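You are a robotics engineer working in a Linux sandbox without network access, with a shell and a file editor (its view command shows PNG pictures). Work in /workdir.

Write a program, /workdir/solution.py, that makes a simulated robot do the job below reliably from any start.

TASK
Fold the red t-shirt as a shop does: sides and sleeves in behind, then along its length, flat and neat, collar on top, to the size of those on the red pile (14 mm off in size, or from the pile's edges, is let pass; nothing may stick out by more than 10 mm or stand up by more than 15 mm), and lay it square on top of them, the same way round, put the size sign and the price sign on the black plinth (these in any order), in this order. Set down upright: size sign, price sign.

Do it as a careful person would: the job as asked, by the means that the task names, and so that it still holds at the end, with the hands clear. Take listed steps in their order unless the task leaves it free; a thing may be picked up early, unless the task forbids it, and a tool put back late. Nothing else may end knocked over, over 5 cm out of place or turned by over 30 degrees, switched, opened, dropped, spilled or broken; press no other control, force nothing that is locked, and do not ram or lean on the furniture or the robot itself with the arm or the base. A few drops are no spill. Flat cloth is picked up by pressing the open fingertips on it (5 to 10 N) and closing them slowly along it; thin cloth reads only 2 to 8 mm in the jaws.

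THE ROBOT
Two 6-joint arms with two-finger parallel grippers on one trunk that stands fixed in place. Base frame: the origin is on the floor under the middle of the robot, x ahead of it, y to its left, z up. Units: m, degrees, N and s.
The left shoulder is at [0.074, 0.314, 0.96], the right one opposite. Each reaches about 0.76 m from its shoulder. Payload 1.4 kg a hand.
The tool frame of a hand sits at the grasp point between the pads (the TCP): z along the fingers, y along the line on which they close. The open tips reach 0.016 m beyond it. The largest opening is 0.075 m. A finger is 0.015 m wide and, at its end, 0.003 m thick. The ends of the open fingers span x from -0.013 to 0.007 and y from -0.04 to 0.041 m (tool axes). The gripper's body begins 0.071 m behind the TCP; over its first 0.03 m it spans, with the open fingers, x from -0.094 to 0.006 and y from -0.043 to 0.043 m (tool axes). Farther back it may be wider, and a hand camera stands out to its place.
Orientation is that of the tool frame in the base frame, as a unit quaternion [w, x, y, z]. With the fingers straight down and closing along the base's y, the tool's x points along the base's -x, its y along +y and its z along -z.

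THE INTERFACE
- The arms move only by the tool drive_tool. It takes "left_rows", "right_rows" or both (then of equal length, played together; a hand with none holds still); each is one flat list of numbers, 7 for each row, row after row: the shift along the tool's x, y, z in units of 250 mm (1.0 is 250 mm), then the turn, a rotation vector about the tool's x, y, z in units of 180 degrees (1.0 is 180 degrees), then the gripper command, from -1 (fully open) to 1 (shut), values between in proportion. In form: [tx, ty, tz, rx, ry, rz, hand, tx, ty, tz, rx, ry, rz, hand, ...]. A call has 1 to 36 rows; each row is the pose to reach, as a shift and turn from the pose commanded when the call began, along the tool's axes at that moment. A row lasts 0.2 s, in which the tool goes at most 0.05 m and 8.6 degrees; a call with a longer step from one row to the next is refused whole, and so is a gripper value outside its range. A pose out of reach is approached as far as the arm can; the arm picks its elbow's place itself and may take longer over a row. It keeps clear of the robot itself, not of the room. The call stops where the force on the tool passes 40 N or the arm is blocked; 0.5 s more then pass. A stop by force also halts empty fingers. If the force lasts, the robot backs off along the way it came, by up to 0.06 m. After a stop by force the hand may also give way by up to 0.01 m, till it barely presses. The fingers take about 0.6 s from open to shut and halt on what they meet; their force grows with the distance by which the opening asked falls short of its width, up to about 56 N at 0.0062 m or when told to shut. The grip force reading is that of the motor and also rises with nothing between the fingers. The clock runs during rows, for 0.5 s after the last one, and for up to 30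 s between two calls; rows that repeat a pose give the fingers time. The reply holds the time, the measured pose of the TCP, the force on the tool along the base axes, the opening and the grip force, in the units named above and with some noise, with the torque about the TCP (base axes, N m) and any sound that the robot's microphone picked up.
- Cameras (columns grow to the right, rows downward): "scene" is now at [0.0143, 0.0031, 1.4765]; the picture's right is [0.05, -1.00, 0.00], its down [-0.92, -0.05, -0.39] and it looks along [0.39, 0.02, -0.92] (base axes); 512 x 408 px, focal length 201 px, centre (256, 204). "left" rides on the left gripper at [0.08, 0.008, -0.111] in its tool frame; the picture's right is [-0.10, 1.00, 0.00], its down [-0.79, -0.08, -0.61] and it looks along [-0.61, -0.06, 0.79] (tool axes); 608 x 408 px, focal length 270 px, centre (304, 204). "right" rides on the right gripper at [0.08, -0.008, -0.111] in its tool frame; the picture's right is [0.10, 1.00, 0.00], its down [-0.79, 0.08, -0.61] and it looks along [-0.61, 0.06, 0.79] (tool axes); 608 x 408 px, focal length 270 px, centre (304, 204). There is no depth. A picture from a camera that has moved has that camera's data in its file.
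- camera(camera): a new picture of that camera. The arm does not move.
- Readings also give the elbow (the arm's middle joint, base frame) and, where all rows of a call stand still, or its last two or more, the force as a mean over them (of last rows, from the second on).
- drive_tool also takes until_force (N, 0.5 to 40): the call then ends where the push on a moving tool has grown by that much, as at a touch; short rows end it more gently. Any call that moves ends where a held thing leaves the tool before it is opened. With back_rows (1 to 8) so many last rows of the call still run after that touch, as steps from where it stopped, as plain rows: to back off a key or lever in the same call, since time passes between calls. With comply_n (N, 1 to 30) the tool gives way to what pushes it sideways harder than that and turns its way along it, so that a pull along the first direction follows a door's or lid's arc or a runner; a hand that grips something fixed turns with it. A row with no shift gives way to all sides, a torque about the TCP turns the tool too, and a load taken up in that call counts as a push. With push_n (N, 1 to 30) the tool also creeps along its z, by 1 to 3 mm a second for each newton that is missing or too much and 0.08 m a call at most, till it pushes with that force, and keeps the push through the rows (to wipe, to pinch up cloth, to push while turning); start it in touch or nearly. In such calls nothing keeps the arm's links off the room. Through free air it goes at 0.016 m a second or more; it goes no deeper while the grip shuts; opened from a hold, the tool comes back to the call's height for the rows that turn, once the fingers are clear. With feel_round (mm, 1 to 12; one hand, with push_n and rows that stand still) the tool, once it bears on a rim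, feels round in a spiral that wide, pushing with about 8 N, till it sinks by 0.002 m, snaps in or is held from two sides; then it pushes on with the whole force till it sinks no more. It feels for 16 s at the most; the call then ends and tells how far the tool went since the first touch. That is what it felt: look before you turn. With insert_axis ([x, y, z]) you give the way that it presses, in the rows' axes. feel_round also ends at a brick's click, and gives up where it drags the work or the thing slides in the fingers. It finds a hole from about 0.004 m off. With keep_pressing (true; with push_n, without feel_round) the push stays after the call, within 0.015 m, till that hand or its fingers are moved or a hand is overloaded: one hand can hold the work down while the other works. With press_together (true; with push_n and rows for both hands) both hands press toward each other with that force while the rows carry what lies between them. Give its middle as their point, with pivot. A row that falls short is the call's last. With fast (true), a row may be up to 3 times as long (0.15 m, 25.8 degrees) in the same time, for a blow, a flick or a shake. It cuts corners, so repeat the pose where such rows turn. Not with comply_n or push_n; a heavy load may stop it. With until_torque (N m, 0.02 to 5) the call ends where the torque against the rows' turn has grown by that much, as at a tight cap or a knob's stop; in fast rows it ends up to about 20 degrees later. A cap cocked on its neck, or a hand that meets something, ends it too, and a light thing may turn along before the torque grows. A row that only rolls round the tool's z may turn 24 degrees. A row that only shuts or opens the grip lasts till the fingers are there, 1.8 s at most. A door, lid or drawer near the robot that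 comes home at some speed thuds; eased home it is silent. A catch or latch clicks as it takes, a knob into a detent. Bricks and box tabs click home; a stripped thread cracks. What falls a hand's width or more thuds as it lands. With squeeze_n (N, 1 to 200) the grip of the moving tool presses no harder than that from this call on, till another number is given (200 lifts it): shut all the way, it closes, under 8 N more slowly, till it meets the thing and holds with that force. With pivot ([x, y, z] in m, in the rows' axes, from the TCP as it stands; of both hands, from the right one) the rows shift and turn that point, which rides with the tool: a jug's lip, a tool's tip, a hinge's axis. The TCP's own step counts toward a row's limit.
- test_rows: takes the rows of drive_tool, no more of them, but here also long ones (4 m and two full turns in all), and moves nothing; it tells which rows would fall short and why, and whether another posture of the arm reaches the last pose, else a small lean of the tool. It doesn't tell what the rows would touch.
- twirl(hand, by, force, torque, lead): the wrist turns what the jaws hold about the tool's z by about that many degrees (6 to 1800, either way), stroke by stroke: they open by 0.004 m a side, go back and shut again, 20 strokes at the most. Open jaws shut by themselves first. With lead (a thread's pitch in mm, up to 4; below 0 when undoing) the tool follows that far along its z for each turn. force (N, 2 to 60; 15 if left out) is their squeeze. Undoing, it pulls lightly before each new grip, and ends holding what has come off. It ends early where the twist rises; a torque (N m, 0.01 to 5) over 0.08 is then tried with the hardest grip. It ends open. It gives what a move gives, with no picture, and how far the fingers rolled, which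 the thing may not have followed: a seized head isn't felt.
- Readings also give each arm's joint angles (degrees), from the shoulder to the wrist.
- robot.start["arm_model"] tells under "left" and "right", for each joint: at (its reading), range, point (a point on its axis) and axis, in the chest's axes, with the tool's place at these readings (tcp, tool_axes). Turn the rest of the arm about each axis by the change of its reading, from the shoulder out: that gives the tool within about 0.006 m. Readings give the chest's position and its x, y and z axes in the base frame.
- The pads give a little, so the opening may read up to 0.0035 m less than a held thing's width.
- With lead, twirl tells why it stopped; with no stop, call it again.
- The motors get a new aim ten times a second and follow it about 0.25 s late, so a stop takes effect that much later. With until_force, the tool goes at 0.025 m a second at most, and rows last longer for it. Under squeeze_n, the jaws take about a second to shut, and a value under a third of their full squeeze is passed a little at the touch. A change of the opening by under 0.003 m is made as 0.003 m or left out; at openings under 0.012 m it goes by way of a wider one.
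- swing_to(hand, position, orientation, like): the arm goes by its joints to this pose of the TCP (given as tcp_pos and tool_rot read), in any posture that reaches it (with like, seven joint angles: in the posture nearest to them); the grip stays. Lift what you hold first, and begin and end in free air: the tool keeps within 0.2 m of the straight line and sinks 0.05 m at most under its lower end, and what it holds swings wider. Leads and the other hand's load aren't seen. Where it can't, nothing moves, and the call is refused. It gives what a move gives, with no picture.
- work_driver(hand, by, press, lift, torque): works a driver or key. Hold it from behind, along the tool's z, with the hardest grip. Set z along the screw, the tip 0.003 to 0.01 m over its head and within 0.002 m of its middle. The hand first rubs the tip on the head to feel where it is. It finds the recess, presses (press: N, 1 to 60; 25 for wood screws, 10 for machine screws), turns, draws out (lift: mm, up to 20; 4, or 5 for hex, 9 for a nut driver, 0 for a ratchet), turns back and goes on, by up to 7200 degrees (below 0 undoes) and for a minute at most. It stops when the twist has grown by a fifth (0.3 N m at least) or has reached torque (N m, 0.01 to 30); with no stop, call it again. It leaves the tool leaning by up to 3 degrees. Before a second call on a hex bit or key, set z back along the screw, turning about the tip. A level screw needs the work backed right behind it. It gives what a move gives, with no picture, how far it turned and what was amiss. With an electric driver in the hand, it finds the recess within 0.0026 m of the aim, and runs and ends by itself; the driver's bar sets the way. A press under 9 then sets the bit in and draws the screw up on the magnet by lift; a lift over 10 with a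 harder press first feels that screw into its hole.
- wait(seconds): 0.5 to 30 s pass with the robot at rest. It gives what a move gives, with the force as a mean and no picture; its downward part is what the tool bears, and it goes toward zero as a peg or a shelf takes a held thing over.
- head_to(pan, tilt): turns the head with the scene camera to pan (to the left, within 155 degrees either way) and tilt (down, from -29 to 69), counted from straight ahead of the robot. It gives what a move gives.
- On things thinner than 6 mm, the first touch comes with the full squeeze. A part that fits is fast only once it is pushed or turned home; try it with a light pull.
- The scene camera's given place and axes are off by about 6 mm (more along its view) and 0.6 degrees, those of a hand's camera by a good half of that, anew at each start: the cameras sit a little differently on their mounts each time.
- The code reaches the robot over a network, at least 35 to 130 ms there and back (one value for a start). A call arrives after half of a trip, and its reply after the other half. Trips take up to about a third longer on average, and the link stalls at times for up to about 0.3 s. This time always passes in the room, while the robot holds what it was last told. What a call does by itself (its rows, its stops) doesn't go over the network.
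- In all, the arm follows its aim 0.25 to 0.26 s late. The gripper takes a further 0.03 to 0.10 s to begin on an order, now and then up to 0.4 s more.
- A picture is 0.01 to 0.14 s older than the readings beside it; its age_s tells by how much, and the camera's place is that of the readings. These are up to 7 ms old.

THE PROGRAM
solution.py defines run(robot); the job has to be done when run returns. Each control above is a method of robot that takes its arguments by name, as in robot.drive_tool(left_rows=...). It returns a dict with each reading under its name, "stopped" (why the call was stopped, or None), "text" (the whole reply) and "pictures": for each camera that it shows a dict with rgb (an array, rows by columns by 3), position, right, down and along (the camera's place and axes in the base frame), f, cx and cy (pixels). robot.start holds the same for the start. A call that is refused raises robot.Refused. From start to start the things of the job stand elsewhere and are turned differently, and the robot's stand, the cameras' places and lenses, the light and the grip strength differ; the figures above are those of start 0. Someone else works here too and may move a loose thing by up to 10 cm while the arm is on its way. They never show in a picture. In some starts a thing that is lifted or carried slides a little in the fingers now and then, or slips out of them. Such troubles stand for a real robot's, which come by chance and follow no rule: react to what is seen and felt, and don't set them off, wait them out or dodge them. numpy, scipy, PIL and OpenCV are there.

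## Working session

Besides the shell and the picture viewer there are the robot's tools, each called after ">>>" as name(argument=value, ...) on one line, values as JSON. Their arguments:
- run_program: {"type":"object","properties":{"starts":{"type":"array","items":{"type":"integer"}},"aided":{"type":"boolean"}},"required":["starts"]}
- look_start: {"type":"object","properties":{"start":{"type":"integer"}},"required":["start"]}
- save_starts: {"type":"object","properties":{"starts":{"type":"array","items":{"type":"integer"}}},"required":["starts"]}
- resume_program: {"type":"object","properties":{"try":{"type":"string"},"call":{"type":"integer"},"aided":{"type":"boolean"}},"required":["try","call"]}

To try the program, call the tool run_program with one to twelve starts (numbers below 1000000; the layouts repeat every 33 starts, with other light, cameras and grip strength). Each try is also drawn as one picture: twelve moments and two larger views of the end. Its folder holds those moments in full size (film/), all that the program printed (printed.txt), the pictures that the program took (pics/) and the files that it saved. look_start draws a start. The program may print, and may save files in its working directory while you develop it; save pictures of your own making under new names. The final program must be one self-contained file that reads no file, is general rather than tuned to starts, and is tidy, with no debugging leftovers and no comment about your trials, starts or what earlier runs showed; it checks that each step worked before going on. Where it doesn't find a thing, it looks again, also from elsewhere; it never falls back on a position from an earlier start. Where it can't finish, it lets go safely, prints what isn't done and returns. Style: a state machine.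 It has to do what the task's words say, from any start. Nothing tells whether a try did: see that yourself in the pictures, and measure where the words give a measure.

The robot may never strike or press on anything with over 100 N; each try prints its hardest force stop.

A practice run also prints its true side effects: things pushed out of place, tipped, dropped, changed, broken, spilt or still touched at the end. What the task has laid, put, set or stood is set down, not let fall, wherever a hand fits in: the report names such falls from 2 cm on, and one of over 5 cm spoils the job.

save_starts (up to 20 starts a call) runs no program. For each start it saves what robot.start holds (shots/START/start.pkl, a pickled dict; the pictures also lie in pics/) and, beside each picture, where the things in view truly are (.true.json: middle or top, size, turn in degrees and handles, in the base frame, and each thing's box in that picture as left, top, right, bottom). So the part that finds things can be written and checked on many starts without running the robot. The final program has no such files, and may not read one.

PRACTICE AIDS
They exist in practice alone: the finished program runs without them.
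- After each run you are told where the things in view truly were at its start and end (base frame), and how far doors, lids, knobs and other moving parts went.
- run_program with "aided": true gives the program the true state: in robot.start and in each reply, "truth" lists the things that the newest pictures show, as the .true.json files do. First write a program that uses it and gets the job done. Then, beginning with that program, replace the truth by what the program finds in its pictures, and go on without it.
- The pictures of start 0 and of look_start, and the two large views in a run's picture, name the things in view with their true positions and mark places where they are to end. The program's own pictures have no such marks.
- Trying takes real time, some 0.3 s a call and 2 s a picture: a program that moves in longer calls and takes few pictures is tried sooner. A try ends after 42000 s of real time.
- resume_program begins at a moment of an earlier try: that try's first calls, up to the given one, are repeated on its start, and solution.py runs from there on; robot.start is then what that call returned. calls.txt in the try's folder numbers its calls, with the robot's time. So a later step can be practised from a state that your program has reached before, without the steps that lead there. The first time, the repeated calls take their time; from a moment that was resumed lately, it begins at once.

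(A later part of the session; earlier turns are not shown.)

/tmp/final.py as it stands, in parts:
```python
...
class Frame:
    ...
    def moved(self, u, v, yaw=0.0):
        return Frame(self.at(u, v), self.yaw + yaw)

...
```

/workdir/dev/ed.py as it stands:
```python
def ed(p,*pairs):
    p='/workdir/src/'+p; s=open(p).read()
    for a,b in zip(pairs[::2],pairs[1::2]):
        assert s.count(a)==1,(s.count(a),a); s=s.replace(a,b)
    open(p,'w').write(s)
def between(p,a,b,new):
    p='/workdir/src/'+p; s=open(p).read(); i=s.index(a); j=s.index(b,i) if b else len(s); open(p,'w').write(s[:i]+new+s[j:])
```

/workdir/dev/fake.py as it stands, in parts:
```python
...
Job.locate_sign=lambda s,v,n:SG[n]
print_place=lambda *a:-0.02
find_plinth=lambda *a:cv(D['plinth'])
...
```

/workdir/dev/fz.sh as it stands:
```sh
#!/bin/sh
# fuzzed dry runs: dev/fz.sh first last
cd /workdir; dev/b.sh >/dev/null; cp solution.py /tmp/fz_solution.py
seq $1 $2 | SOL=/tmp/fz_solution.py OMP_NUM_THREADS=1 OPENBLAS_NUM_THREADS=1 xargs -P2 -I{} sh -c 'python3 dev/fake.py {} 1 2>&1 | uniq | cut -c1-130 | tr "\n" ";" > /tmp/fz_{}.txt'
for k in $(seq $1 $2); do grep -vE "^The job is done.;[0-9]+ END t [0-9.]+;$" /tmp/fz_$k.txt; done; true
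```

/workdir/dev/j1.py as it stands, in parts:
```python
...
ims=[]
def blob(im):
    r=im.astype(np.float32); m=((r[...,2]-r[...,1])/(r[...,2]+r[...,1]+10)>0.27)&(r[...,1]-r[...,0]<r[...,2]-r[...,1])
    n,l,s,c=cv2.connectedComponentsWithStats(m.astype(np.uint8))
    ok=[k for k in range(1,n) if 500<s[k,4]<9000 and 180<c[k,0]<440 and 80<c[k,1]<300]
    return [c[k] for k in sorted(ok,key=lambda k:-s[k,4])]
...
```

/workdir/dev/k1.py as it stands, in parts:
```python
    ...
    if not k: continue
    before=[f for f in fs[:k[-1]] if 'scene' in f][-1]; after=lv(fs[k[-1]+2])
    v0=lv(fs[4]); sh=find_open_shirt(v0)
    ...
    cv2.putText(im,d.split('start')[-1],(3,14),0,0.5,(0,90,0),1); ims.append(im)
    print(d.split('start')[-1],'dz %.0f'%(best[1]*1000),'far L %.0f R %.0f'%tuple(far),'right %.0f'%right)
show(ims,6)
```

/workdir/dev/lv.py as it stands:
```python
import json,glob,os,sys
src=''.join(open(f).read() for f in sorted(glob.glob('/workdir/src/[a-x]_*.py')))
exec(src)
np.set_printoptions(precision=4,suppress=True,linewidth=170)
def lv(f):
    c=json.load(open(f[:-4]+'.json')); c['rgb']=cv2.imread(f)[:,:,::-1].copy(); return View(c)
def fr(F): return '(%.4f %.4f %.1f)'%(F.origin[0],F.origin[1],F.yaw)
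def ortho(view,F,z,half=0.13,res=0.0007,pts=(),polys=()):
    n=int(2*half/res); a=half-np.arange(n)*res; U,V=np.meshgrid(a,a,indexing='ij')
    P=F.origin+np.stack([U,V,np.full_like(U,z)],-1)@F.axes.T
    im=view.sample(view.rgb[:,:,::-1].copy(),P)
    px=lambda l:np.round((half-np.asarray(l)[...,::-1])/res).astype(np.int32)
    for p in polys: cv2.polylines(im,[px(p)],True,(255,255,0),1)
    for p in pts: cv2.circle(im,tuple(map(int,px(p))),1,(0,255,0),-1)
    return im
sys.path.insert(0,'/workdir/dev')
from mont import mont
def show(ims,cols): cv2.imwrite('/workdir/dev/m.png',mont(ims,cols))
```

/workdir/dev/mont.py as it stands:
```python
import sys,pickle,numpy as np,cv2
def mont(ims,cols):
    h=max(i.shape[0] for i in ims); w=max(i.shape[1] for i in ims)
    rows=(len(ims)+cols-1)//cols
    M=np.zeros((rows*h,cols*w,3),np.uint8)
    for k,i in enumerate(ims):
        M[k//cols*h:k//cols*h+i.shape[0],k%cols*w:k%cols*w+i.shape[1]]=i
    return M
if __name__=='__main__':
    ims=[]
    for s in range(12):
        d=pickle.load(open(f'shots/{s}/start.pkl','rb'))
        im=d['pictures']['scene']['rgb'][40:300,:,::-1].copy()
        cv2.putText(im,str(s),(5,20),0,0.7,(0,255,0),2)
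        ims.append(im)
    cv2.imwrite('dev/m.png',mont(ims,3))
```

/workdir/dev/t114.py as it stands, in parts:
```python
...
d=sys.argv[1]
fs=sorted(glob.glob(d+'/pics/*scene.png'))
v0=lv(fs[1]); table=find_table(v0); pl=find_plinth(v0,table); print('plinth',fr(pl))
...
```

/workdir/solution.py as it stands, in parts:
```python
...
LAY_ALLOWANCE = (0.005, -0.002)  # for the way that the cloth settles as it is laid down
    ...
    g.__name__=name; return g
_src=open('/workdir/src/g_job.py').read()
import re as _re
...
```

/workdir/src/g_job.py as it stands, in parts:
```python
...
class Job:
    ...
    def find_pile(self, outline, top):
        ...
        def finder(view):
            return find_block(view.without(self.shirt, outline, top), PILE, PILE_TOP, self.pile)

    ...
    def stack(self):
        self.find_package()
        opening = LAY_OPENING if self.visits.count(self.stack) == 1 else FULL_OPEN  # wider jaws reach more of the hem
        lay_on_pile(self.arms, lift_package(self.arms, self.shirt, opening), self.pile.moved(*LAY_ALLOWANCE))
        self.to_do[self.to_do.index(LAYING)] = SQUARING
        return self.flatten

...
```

View /workdir/dev/m.png

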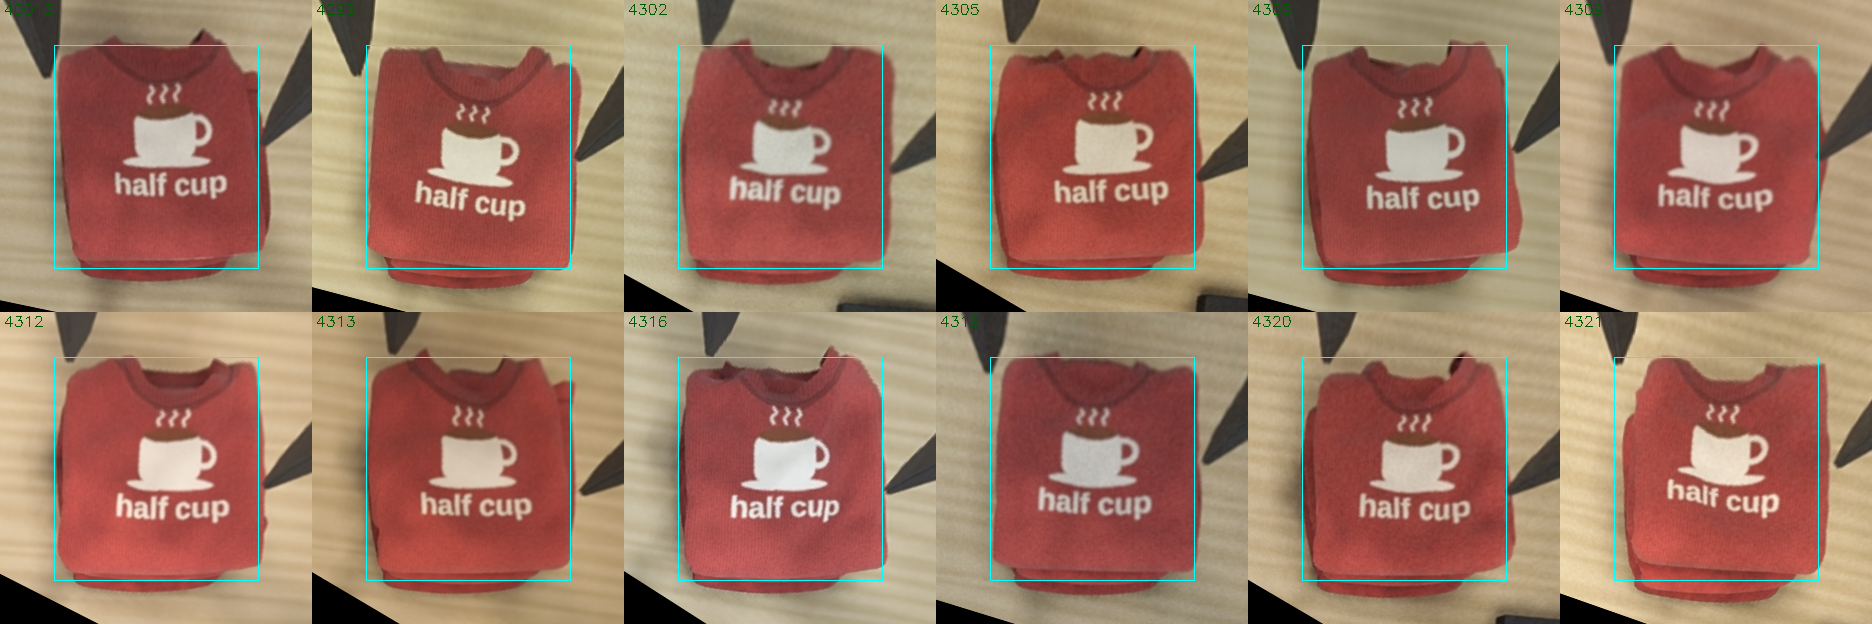

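```bash
cd /workdir && python3 - <<'EOF'
exec(open('/workdir/dev/ed.py').read())
ed('g_job.py','self.pile.moved(*LAY_ALLOWANCE))','self.pile)')
EOF
grep -n LAY_ALLOWANCE src/*.py; sed -i 's/^print_place=lambda \*a:-0.02/print_place=lambda *a:-0.02\noverhang=lambda *a:0.02/' dev/fake.py; dev/fz.sh 0 32; diff -r old/src114 src; python3 dev/final.py && cp solution.py old/final_e.py
```

```text
src/e_cloth.py:84:LAY_ALLOWANCE = (0.005, -0.002)  # for the way that the cloth settles as it is laid down
src/e_cloth.py:268:    aim = pile.moved(*LAY_ALLOWANCE)
diff -r old/src114/e_cloth.py src/e_cloth.py
91c91
< PATS = ((0.047, 0.05), (0.003, 0.058), (-0.048, 0.058), (-0.022, 0.05))
---
> PATS = ((0.047, 0.05), (0.003, 0.058), (-0.045, 0.054), (-0.022, 0.05))
256a257,265
> def overhang(view, pile):
>     """How far the shirt's fold, which is brighter than the side of the pile, hangs over the pile's near edge."""
>     us = np.arange(-0.115, -0.07, 0.001)
>     points = np.array([[pile.at(u, v, PILE_TOP + 0.017) for v in np.linspace(-0.04, 0.04, 21)] for u in us])
>     steps = ndimage.gaussian_filter1d(view.sample(view.rgb.astype(np.float32), points).mean((1, 2)), 2, order=1)
>     borders = us[(steps == ndimage.maximum_filter1d(steps, 7)) & (steps > 0.4 * steps.max())]
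>     return -LENGTH / 2 - borders[-1] if len(borders) else 0.0
> 
> 
258,263c267,279
<     """Hangs the package over the pile's near edge and lays it down from there."""
<     paths = {hand: [lay_pose(hand, pile, u + ahead, LAY_SPREAD, PILE_TOP + z) for ahead, z in LAY_PATH]
<              for hand, u in held.items()}
<     carry(arms, {hand: path[:1] for hand, path in paths.items()}, 0.1)
<     carry(arms, {hand: path[1:] for hand, path in paths.items()}, 0.08)
<     brush_out(arms, pile)
---
>     """Hangs the package over the pile's near edge, lays it down from there and draws it flush with that edge."""
>     aim = pile.moved(*LAY_ALLOWANCE)
> 
>     def carry_along(way, speed):
>         carry(arms, {hand: [lay_pose(hand, aim, u + ahead, LAY_SPREAD, PILE_TOP + z) for ahead, z in way]
>                      for hand, u in held.items()}, speed)
> 
>     carry_along(LAY_PATH[:1], 0.1)
>     carry_along(LAY_PATH[1:], 0.08)
>     excess = overhang(arms.look("scene"), pile)
>     if excess > 0.004:
>         carry_along([(min(excess, 0.02), LAY_PATH[-1][1])], 0.04)
>     brush_out(arms, aim)
diff -r old/src114/e_pile.py src/e_pile.py
7a8
> BERTH = 0.015  # the least room kept from the plinth, against which the pile would wedge
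67c68,72
<     plans = [[Push(pile, goal)]]
---
>     def crowding(frame):
>         wanted = min(BERTH, *(room + 0.1 * frame.distance(end) for end, room in ends))
>         return max(wanted - clearance(frame), 0)
> 
>     ends, plans = [(end, clearance(end)) for end in (pile, goal)], [[Push(pile, goal)]]
76c81
<     least, lowest, best = min(clearance(pile), clearance(goal), 0.015), np.inf, None
---
>     lowest, best = np.inf, None
80c85
<         cost += 20 * max(least - min(clearance(frame) for push in plan for frame in push.frames()), 0)
---
>         cost += 20 * max(crowding(frame) for push in plan for frame in push.frames())
diff -r old/src114/g_job.py src/g_job.py
11c11
< PILE_REACH = 0.6  # the largest x at which they reach the pile there
---
> PILE_NEAREST, PILE_FARTHEST = 0.425, 0.6  # the range of x in which they work well on the pile there
271c271,272
<         goal = Frame((np.clip(x - 0.2 * (PILE_MEETS - y), min(x, 0.47), PILE_REACH - 0.035), PILE_MEETS), 4)
---
>         x = max(x - 0.2 * (PILE_MEETS - y), min(x + 0.01, 0.52))
>         goal = Frame((np.clip(x, PILE_NEAREST + 0.03, PILE_FARTHEST - 0.035), PILE_MEETS), 4)
274c275
<         if x < PILE_REACH and y > PILE_MEETS - 0.02 and abs(self.pile.yaw - goal.yaw) < 12:
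---
>         if PILE_NEAREST < x < PILE_FARTHEST and y > PILE_MEETS - 0.02 and abs(self.pile.yaw - goal.yaw) < 12:
282c283
<         lay_on_pile(self.arms, lift_package(self.arms, self.shirt, opening), self.pile.moved(*LAY_ALLOWANCE))
---
>         lay_on_pile(self.arms, lift_package(self.arms, self.shirt, opening), self.pile)
297c298
<         tight = max(0.025 - gap(self.home.world(PILE), self.plinth.world(PLINTH)), 0)
---
>         tight = max(BERTH + 0.01 - gap(self.home.world(PILE), self.plinth.world(PLINTH)), 0)
1709 lines
```

```bash
cd /workdir && python3 - <<'EOF'
exec(open('/workdir/dev/ed.py').read())
ed('g_job.py','= 0.425, 0.6','= 0.415, 0.6','PILE_NEAREST + 0.03,','PILE_NEAREST + 0.045,')
EOF
python3 dev/final.py && cp solution.py old/final_e.py
```

```text
1709 lines
```

>>> run_program(starts=[50028,50031,50033,50034,50037,50039,50042,50045,50048,50049,50052,50055], aided=false)

```text
start 50028: the program ran to its end; ended at 568 s after 282 calls; force stops 0; side effects: none; picture: runs/124_start50028/film.png
truly, at the start (base frame, m): red t-shirt middle [0.572, 0.029, 0.742], its own corners (two of the hem, then the upper outer ends) [[0.392, -0.109, 0.742], [0.387, 0.16, 0.745], [0.655, 0.24, 0.743], [0.663, -0.179, 0.743]], the middle of its top edge [0.732, 0.032, 0.742], 100% lying open; size sign middle [0.403, 0.256, 0.761], turned -17.0 degrees; black plinth top [0.415, -0.34, 0.755], turned -90.0 degrees; price sign middle [0.531, 0.432, 0.761], turned -111.0 degrees; folded red t-shirt middle [0.573, -0.278, 0.77], turned -105.0 degrees; folded red t-shirt middle [0.57, -0.282, 0.75], turned -108.0 degrees
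truly, at the end (base frame, m): red t-shirt middle [0.558, -0.268, 0.791], its own corners (two of the hem, then the upper outer ends) [[0.636, -0.275, 0.795], [0.616, -0.309, 0.793], [0.591, -0.256, 0.795], [0.539, -0.284, 0.785]], the middle of its top edge [0.639, -0.285, 0.789], 28% lying open; size sign middle [0.413, -0.383, 0.776], turned -90.0 degrees; black plinth top [0.415, -0.34, 0.755], turned -90.0 degrees; price sign middle [0.402, -0.298, 0.776], turned 90.0 degrees
The job is done.

start 50031: the program ran to its end; ended at 576 s after 284 calls; force stops 0; side effects: none; picture: runs/124_start50031/film.png
truly, at the start (base frame, m): red t-shirt middle [0.45, 0.018, 0.742], its own corners (two of the hem, then the upper outer ends) [[0.262, -0.109, 0.742], [0.274, 0.16, 0.745], [0.546, 0.223, 0.743], [0.528, -0.195, 0.743]], the middle of its top edge [0.61, 0.011, 0.742], 100% lying open; size sign middle [0.302, 0.262, 0.761], turned 51.0 degrees; black plinth top [0.315, -0.39, 0.755], turned -90.0 degrees; price sign middle [0.414, 0.347, 0.761], turned 16.0 degrees; folded red t-shirt middle [0.567, -0.352, 0.77], turned -86.0 degrees; folded red t-shirt middle [0.566, -0.347, 0.75], turned -88.0 degrees
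truly, at the end (base frame, m): red t-shirt middle [0.553, -0.344, 0.791], its own corners (two of the hem, then the upper outer ends) [[0.62, -0.33, 0.792], [0.61, -0.355, 0.789], [0.584, -0.309, 0.794], [0.56, -0.379, 0.789]], the middle of its top edge [0.643, -0.341, 0.783], 29% lying open; size sign middle [0.32, -0.348, 0.776], turned -90.0 degrees; black plinth top [0.315, -0.39, 0.755], turned -90.0 degrees; price sign middle [0.32, -0.434, 0.776], turned -88.0 degrees
The job is done.

start 50033: the program ran to its end; ended at 588 s after 296 calls; force stops 0; side effects: none; picture: runs/124_start50033/film.png
truly, at the start (base frame, m): red t-shirt middle [0.512, 0.01, 0.742], its own corners (two of the hem, then the upper outer ends) [[0.347, -0.145, 0.742], [0.315, 0.122, 0.745], [0.573, 0.229, 0.743], [0.624, -0.186, 0.743]], the middle of its top edge [0.671, 0.03, 0.742], 100% lying open; size sign middle [0.466, 0.455, 0.761], turned -97.0 degrees; black plinth top [0.365, -0.34, 0.755], turned -90.0 degrees; price sign middle [0.373, 0.26, 0.761], turned -153.0 degrees; folded red t-shirt middle [0.58, -0.304, 0.77], turned -90.0 degrees; folded red t-shirt middle [0.576, -0.302, 0.75], turned -93.0 degrees
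truly, at the end (base frame, m): red t-shirt middle [0.56, -0.298, 0.791], its own corners (two of the hem, then the upper outer ends) [[0.625, -0.285, 0.793], [0.622, -0.321, 0.793], [0.577, -0.249, 0.794], [0.561, -0.318, 0.785]], the middle of its top edge [0.646, -0.314, 0.782], 28% lying open; size sign middle [0.366, -0.297, 0.776], turned 90.0 degrees; black plinth top [0.365, -0.34, 0.755], turned -90.0 degrees; price sign middle [0.365, -0.381, 0.776], turned 90.0 degrees
The job is done.

start 50034: the program ran to its end; ended at 616 s after 310 calls; force stops 0; side effects: none; picture: runs/124_start50034/film.png
truly, at the start (base frame, m): red t-shirt middle [0.447, -0.099, 0.742], its own corners (two of the hem, then the upper outer ends) [[0.254, -0.215, 0.742], [0.279, 0.053, 0.745], [0.555, 0.101, 0.743], [0.515, -0.315, 0.743]], the middle of its top edge [0.608, -0.114, 0.742], 100% lying open; size sign middle [0.339, 0.141, 0.761], turned 160.0 degrees; black plinth top [0.315, -0.44, 0.755], turned -90.0 degrees; price sign middle [0.385, 0.23, 0.761], turned 163.0 degrees; folded red t-shirt middle [0.579, -0.403, 0.77], turned -81.0 degrees; folded red t-shirt middle [0.577, -0.396, 0.75], turned -84.0 degrees
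truly, at the end (base frame, m): red t-shirt middle [0.57, -0.401, 0.791], its own corners (two of the hem, then the upper outer ends) [[0.622, -0.392, 0.788], [0.628, -0.418, 0.79], [0.59, -0.346, 0.794], [0.601, -0.436, 0.79]], the middle of its top edge [0.663, -0.4, 0.782], 29% lying open; size sign middle [0.313, -0.401, 0.776], turned 90.0 degrees; black plinth top [0.315, -0.44, 0.755], turned -90.0 degrees; price sign middle [0.312, -0.487, 0.776], turned 90.0 degrees
The job is done.

start 50037: the program ran to its end; ended at 594 s after 295 calls; force stops 0; side effects: none; picture: runs/124_start50037/film.png
truly, at the start (base frame, m): red t-shirt middle [0.483, -0.062, 0.742], its own corners (two of the hem, then the upper outer ends) [[0.304, -0.202, 0.742], [0.297, 0.067, 0.745], [0.564, 0.149, 0.743], [0.576, -0.269, 0.743]], the middle of its top edge [0.643, -0.057, 0.742], 100% lying open; size sign middle [0.389, 0.121, 0.761], turned -124.0 degrees; black plinth top [0.365, -0.44, 0.755], turned -90.0 degrees; price sign middle [0.585, 0.33, 0.761], turned -101.0 degrees; folded red t-shirt middle [0.56, -0.39, 0.77], turned -73.0 degrees; folded red t-shirt middle [0.557, -0.383, 0.75], turned -76.0 degrees
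truly, at the end (base frame, m): red t-shirt middle [0.551, -0.39, 0.791], its own corners (two of the hem, then the upper outer ends) [[0.614, -0.369, 0.792], [0.628, -0.426, 0.789], [0.571, -0.344, 0.794], [0.578, -0.423, 0.787]], the middle of its top edge [0.63, -0.379, 0.781], 29% lying open; size sign middle [0.36, -0.398, 0.776], turned 93.0 degrees; black plinth top [0.365, -0.44, 0.755], turned -90.0 degrees; price sign middle [0.363, -0.483, 0.776], turned -88.0 degrees
The job is done.

start 50039: the program ran to its end; ended at 533 s after 265 calls; force stops 0; side effects: none; picture: runs/124_start50039/film.png
truly, at the start (base frame, m): red t-shirt middle [0.54, 0.092, 0.742], its own corners (two of the hem, then the upper outer ends) [[0.4, -0.086, 0.742], [0.329, 0.174, 0.745], [0.57, 0.317, 0.743], [0.68, -0.087, 0.743]], the middle of its top edge [0.696, 0.134, 0.742], 100% lying open; size sign middle [0.467, 0.385, 0.761], turned 73.0 degrees; black plinth top [0.365, -0.29, 0.755], turned -90.0 degrees; price sign middle [0.544, 0.45, 0.761], turned 165.0 degrees; folded red t-shirt middle [0.571, -0.276, 0.77], turned -86.0 degrees; folded red t-shirt middle [0.569, -0.272, 0.75], turned -89.0 degrees
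truly, at the end (base frame, m): red t-shirt middle [0.546, -0.272, 0.792], its own corners (two of the hem, then the upper outer ends) [[0.607, -0.263, 0.799], [0.615, -0.298, 0.791], [0.566, -0.227, 0.797], [0.565, -0.313, 0.79]], the middle of its top edge [0.627, -0.266, 0.782], 28% lying open; size sign middle [0.365, -0.336, 0.776], turned -90.0 degrees; black plinth top [0.365, -0.29, 0.755], turned -90.0 degrees; price sign middle [0.366, -0.249, 0.776], turned 91.0 degrees
The job is done.

start 50042: the program ran to its end; ended at 650 s after 319 calls; force stops 0; side effects: none; picture: runs/124_start50042/film.png
truly, at the start (base frame, m): red t-shirt middle [0.523, -0.073, 0.742], its own corners (two of the hem, then the upper outer ends) [[0.335, -0.2, 0.742], [0.346, 0.069, 0.745], [0.619, 0.132, 0.743], [0.601, -0.286, 0.743]], the middle of its top edge [0.683, -0.08, 0.742], 100% lying open; size sign middle [0.335, 0.18, 0.761], turned 16.0 degrees; black plinth top [0.365, -0.44, 0.755], turned -90.0 degrees; price sign middle [0.546, 0.223, 0.761], turned -72.0 degrees
truly, at the end (base frame, m): red t-shirt middle [0.57, -0.436, 0.791], its own corners (two of the hem, then the upper outer ends) [[0.63, -0.419, 0.791], [0.625, -0.445, 0.789], [0.595, -0.391, 0.794], [0.582, -0.469, 0.789]], the middle of its top edge [0.659, -0.423, 0.782], 30% lying open; size sign middle [0.364, -0.486, 0.776], turned -91.0 degrees; black plinth top [0.365, -0.44, 0.755], turned -90.0 degrees; price sign middle [0.364, -0.402, 0.776], turned -90.0 degrees
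The job is done.

start 50045: the program ran to its end; ended at 595 s after 321 calls; force stops 0; side effects: none; picture: runs/124_start50045/film.png
truly, at the start (base frame, m): red t-shirt middle [0.494, -0.017, 0.742], its own corners (two of the hem, then the upper outer ends) [[0.334, -0.178, 0.742], [0.293, 0.088, 0.745], [0.548, 0.203, 0.743], [0.612, -0.21, 0.743]], the middle of its top edge [0.652, 0.008, 0.742], 100% lying open; size sign middle [0.37, 0.314, 0.761], turned 51.0 degrees; black plinth top [0.315, -0.39, 0.755], turned -90.0 degrees; price sign middle [0.467, 0.331, 0.761], turned 165.0 degrees; folded red t-shirt middle [0.589, -0.344, 0.77], turned -92.0 degrees; folded red t-shirt middle [0.586, -0.343, 0.75], turned -95.0 degrees
truly, at the end (base frame, m): red t-shirt middle [0.578, -0.343, 0.791], its own corners (two of the hem, then the upper outer ends) [[0.631, -0.334, 0.789], [0.632, -0.377, 0.79], [0.602, -0.296, 0.794], [0.595, -0.379, 0.788]], the middle of its top edge [0.673, -0.352, 0.782], 29% lying open; size sign middle [0.31, -0.433, 0.776], turned -91.0 degrees; black plinth top [0.315, -0.39, 0.755], turned -90.0 degrees; price sign middle [0.311, -0.347, 0.776], turned 89.0 degrees
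place_signs: the sign is no longer under the fingers
The job is done.

start 50048: the program ran to its end; ended at 666 s after 325 calls; force stops 0; side effects: none; picture: runs/124_start50048/film.png
truly, at the start (base frame, m): red t-shirt middle [0.543, -0.04, 0.742], its own corners (two of the hem, then the upper outer ends) [[0.353, -0.165, 0.742], [0.368, 0.104, 0.745], [0.642, 0.164, 0.743], [0.619, -0.254, 0.743]], the middle of its top edge [0.703, -0.049, 0.742], 100% lying open; size sign middle [0.423, 0.208, 0.761], turned -69.0 degrees; black plinth top [0.415, -0.49, 0.755], turned -90.0 degrees; price sign middle [0.506, 0.129, 0.761], turned -42.0 degrees
truly, at the end (base frame, m): red t-shirt middle [0.665, -0.438, 0.791], its own corners (two of the hem, then the upper outer ends) [[0.733, -0.436, 0.791], [0.714, -0.478, 0.789], [0.698, -0.398, 0.795], [0.673, -0.467, 0.786]], the middle of its top edge [0.754, -0.45, 0.782], 29% lying open; size sign middle [0.421, -0.445, 0.776], turned -90.0 degrees; black plinth top [0.415, -0.49, 0.755], turned -90.0 degrees; price sign middle [0.422, -0.534, 0.776], turned -90.0 degrees
The job is done.

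start 50049: the program ran to its end; ended at 634 s after 310 calls; force stops 0; side effects: none; picture: runs/124_start50049/film.png
truly, at the start (base frame, m): red t-shirt middle [0.547, -0.03, 0.742], its own corners (two of the hem, then the upper outer ends) [[0.382, -0.186, 0.742], [0.349, 0.081, 0.745], [0.608, 0.189, 0.743], [0.659, -0.226, 0.743]], the middle of its top edge [0.706, -0.01, 0.742], 100% lying open; size sign middle [0.392, 0.349, 0.761], turned -58.0 degrees; black plinth top [0.365, -0.39, 0.755], turned -90.0 degrees; price sign middle [0.339, 0.271, 0.761], turned 123.0 degrees; folded red t-shirt middle [0.546, -0.441, 0.77], turned -119.0 degrees; folded red t-shirt middle [0.543, -0.437, 0.75], turned -121.0 degrees
truly, at the end (base frame, m): red t-shirt middle [0.526, -0.433, 0.79], its own corners (two of the hem, then the upper outer ends) [[0.585, -0.439, 0.789], [0.573, -0.492, 0.79], [0.561, -0.41, 0.794], [0.529, -0.477, 0.79]], the middle of its top edge [0.611, -0.478, 0.782], 31% lying open; size sign middle [0.366, -0.437, 0.776], turned -90.0 degrees; black plinth top [0.365, -0.39, 0.755], turned -90.0 degrees; price sign middle [0.367, -0.349, 0.776], turned 90.0 degrees; folded red t-shirt middle [0.534, -0.436, 0.77], turned -113.0 degrees; folded red t-shirt middle [0.532, -0.443, 0.75], turned -113.0 degrees
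The job is done.

start 50052: the program ran to its end; ended at 611 s after 303 calls; force stops 0; side effects: none; picture: runs/124_start50052/film.png
truly, at the start (base frame, m): red t-shirt middle [0.551, -0.027, 0.742], its own corners (two of the hem, then the upper outer ends) [[0.386, -0.182, 0.742], [0.354, 0.085, 0.745], [0.613, 0.191, 0.743], [0.662, -0.224, 0.743]], the middle of its top edge [0.71, -0.008, 0.742], 100% lying open; size sign middle [0.398, 0.3, 0.761], turned 91.0 degrees; black plinth top [0.365, -0.39, 0.755], turned -90.0 degrees; price sign middle [0.441, 0.371, 0.761], turned 8.0 degrees; folded red t-shirt middle [0.567, -0.373, 0.77], turned -63.0 degrees; folded red t-shirt middle [0.562, -0.367, 0.75], turned -66.0 degrees
truly, at the end (base frame, m): red t-shirt middle [0.57, -0.373, 0.791], its own corners (two of the hem, then the upper outer ends) [[0.624, -0.339, 0.791], [0.636, -0.383, 0.79], [0.581, -0.322, 0.794], [0.568, -0.387, 0.785]], the middle of its top edge [0.66, -0.348, 0.781], 29% lying open; size sign middle [0.366, -0.437, 0.776], turned 92.0 degrees; black plinth top [0.365, -0.39, 0.755], turned -90.0 degrees; price sign middle [0.364, -0.351, 0.776], turned -88.0 degrees
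The job is done.

start 50055: the program ran to its end; ended at 561 s after 271 calls; force stops 0; side effects: none; picture: runs/124_start50055/film.png
truly, at the start (base frame, m): red t-shirt middle [0.43, 0.1, 0.742], its own corners (two of the hem, then the upper outer ends) [[0.253, -0.042, 0.742], [0.242, 0.227, 0.745], [0.509, 0.312, 0.743], [0.526, -0.105, 0.743]], the middle of its top edge [0.59, 0.106, 0.742], 100% lying open; size sign middle [0.378, 0.377, 0.761], turned -127.0 degrees; black plinth top [0.315, -0.29, 0.755], turned -90.0 degrees; price sign middle [0.451, 0.371, 0.761], turned -50.0 degrees; folded red t-shirt middle [0.523, -0.279, 0.77], turned -107.0 degrees; folded red t-shirt middle [0.52, -0.282, 0.75], turned -109.0 degrees
truly, at the end (base frame, m): red t-shirt middle [0.516, -0.27, 0.791], its own corners (two of the hem, then the upper outer ends) [[0.575, -0.283, 0.791], [0.565, -0.32, 0.79], [0.55, -0.238, 0.794], [0.516, -0.314, 0.79]], the middle of its top edge [0.602, -0.304, 0.78], 29% lying open; size sign middle [0.317, -0.252, 0.776], turned 91.0 degrees; black plinth top [0.315, -0.29, 0.755], turned -90.0 degrees; price sign middle [0.32, -0.339, 0.776], turned -89.0 degrees
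The job is done.
```

```bash
cd /workdir && sed -i 's/after=lv(fs\[k\[-1\]+2\])/after=lv(fs[k[-1]+3])/' dev/k1.py && sed -i "s/'right %.0f'%right)/'right %.0f'%right,'overhang %.0f'%(overhang(after,P)*1000-4))/" dev/k1.py && cat dev/j1.py | head -20; python3 dev/k1.py 124 && cp dev/m.png dev/k124.png
```

```text
# end views of unaided runs: j1.py RUN [which]  -> dev/m.png ; crops of the pile (scene after patting and at the end)
import sys,glob,json,re,cv2,numpy as np
sys.path.insert(0,'/workdir/dev')
from mont import mont
ims=[]
def blob(im):
    r=im.astype(np.float32); m=((r[...,2]-r[...,1])/(r[...,2]+r[...,1]+10)>0.27)&(r[...,1]-r[...,0]<r[...,2]-r[...,1])
    n,l,s,c=cv2.connectedComponentsWithStats(m.astype(np.uint8))
    ok=[k for k in range(1,n) if 500<s[k,4]<9000 and 180<c[k,0]<440 and 80<c[k,1]<300]
    return [c[k] for k in sorted(ok,key=lambda k:-s[k,4])]
for d in sorted(glob.glob('runs/%s_start*'%sys.argv[1])):
    fs=sorted(glob.glob(d+'/pics/*.png'))
    k=[i for i in range(len(fs)-2) if 'left' in fs[i] and 'right' in fs[i+1] and 'scene' in fs[i+2] and i>20]
    if not k: continue
    for f in (fs[k[-1]+2],[f for f in fs if 'scene' in f][-1]):
        im=cv2.imread(f); c=blob(im)
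        if not c: ims.append(np.zeros((440,440,3),np.uint8)); continue
        p=cv2.getRectSubPix(im,(88,88),tuple(c[0])); p=cv2.resize(p,None,fx=3.6,fy=3.6,interpolation=cv2.INTER_CUBIC)
        cv2.putText(p,d.split('start')[-1]+' '+f[-13:-10],(3,14),0,0.5,(0,90,0),1); ims.append(p)
cv2.imwrite('dev/m.png',mont(ims,6))
50028 dz -8 far L 74 R 73 right -82 overhang -0
50031 dz -4 far L 82 R 80 right -81 overhang 1
50033 dz 0 far L 77 R 78 right -82 overhang 1
50034 dz 4 far L 79 R 81 right -82 overhang -3
50037 dz -4 far L 79 R 78 right -81 overhang 2
50039 dz -8 far L 76 R 81 right -77 overhang 1
50042 dz 2 far L 88 R 79 right -83 overhang 2
50045 dz -6 far L 80 R 83 right -81 overhang -2
50048 dz 2 far L 86 R 83 right -80 overhang -4
50049 dz -6 far L 80 R 78 right -83 overhang 3
50052 dz 8 far L 84 R 82 right -83 overhang -3
50055 dz -4 far L 81 R 83 right -82 overhang -3
```

View /workdir/dev/k124.png

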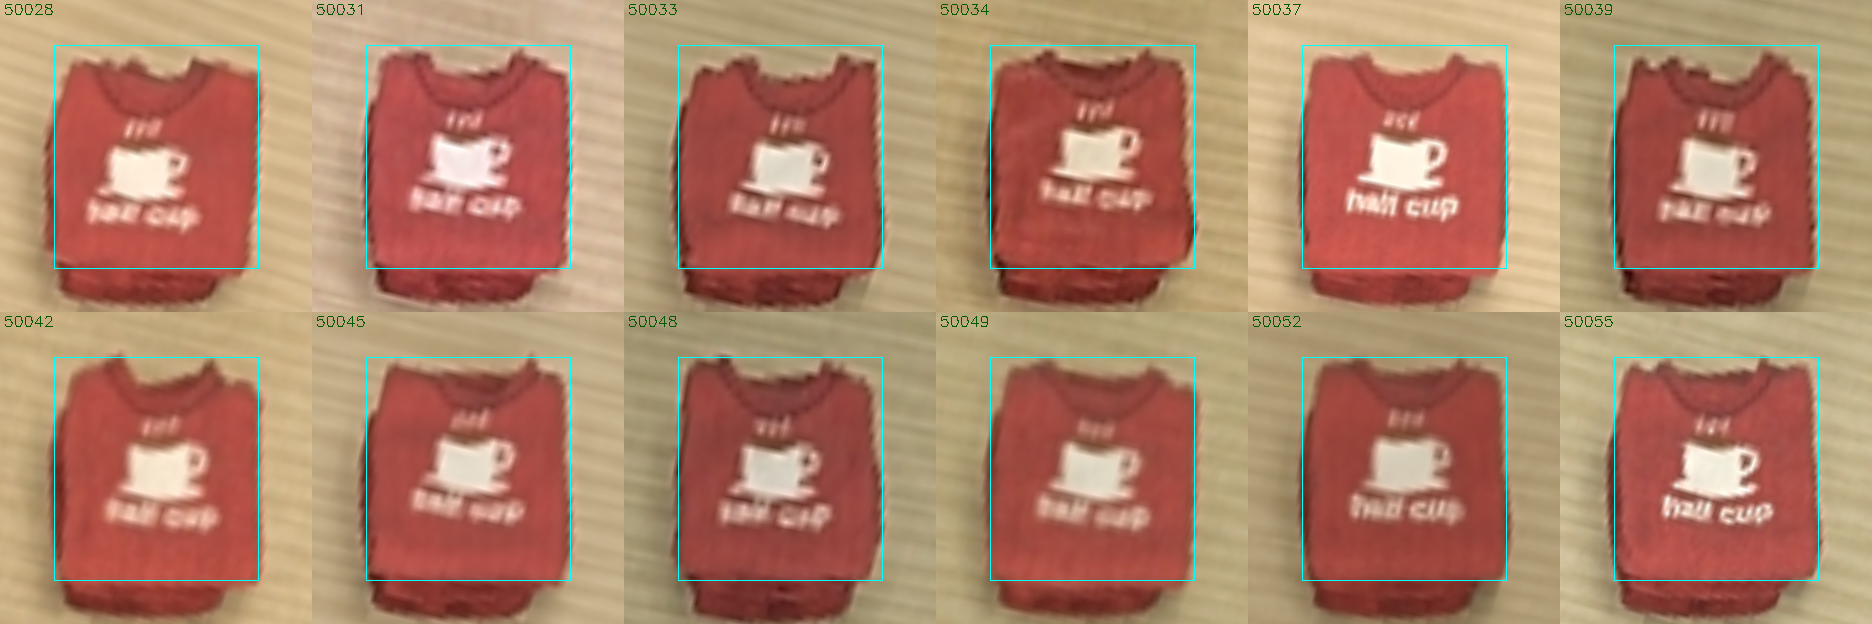

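```bash
cd /workdir && cat > dev/j2.py <<'EOF'
# last scene view of unaided runs: j2.py RUN -> dev/m.png
exec(open('/workdir/dev/j1.py').read().split('for d in sorted')[0])
for d in sorted(glob.glob('runs/%s_start*'%sys.argv[1])):
    f=sorted(glob.glob(d+'/pics/*scene.png'))[-1]; im=cv2.imread(f); c=blob(im)
    p=cv2.getRectSubPix(im,(96,120),tuple(c[0]+(6,20)) if c else (256,204)); p=cv2.resize(p,None,fx=3.2,fy=3.2,interpolation=cv2.INTER_CUBIC)
    cv2.putText(p,d.split('start')[-1],(3,14),0,0.5,(0,90,0),1); ims.append(p)
cv2.imwrite('dev/m.png',mont(ims,6))
EOF
python3 dev/j2.py 124
```

```text
(no output)
```

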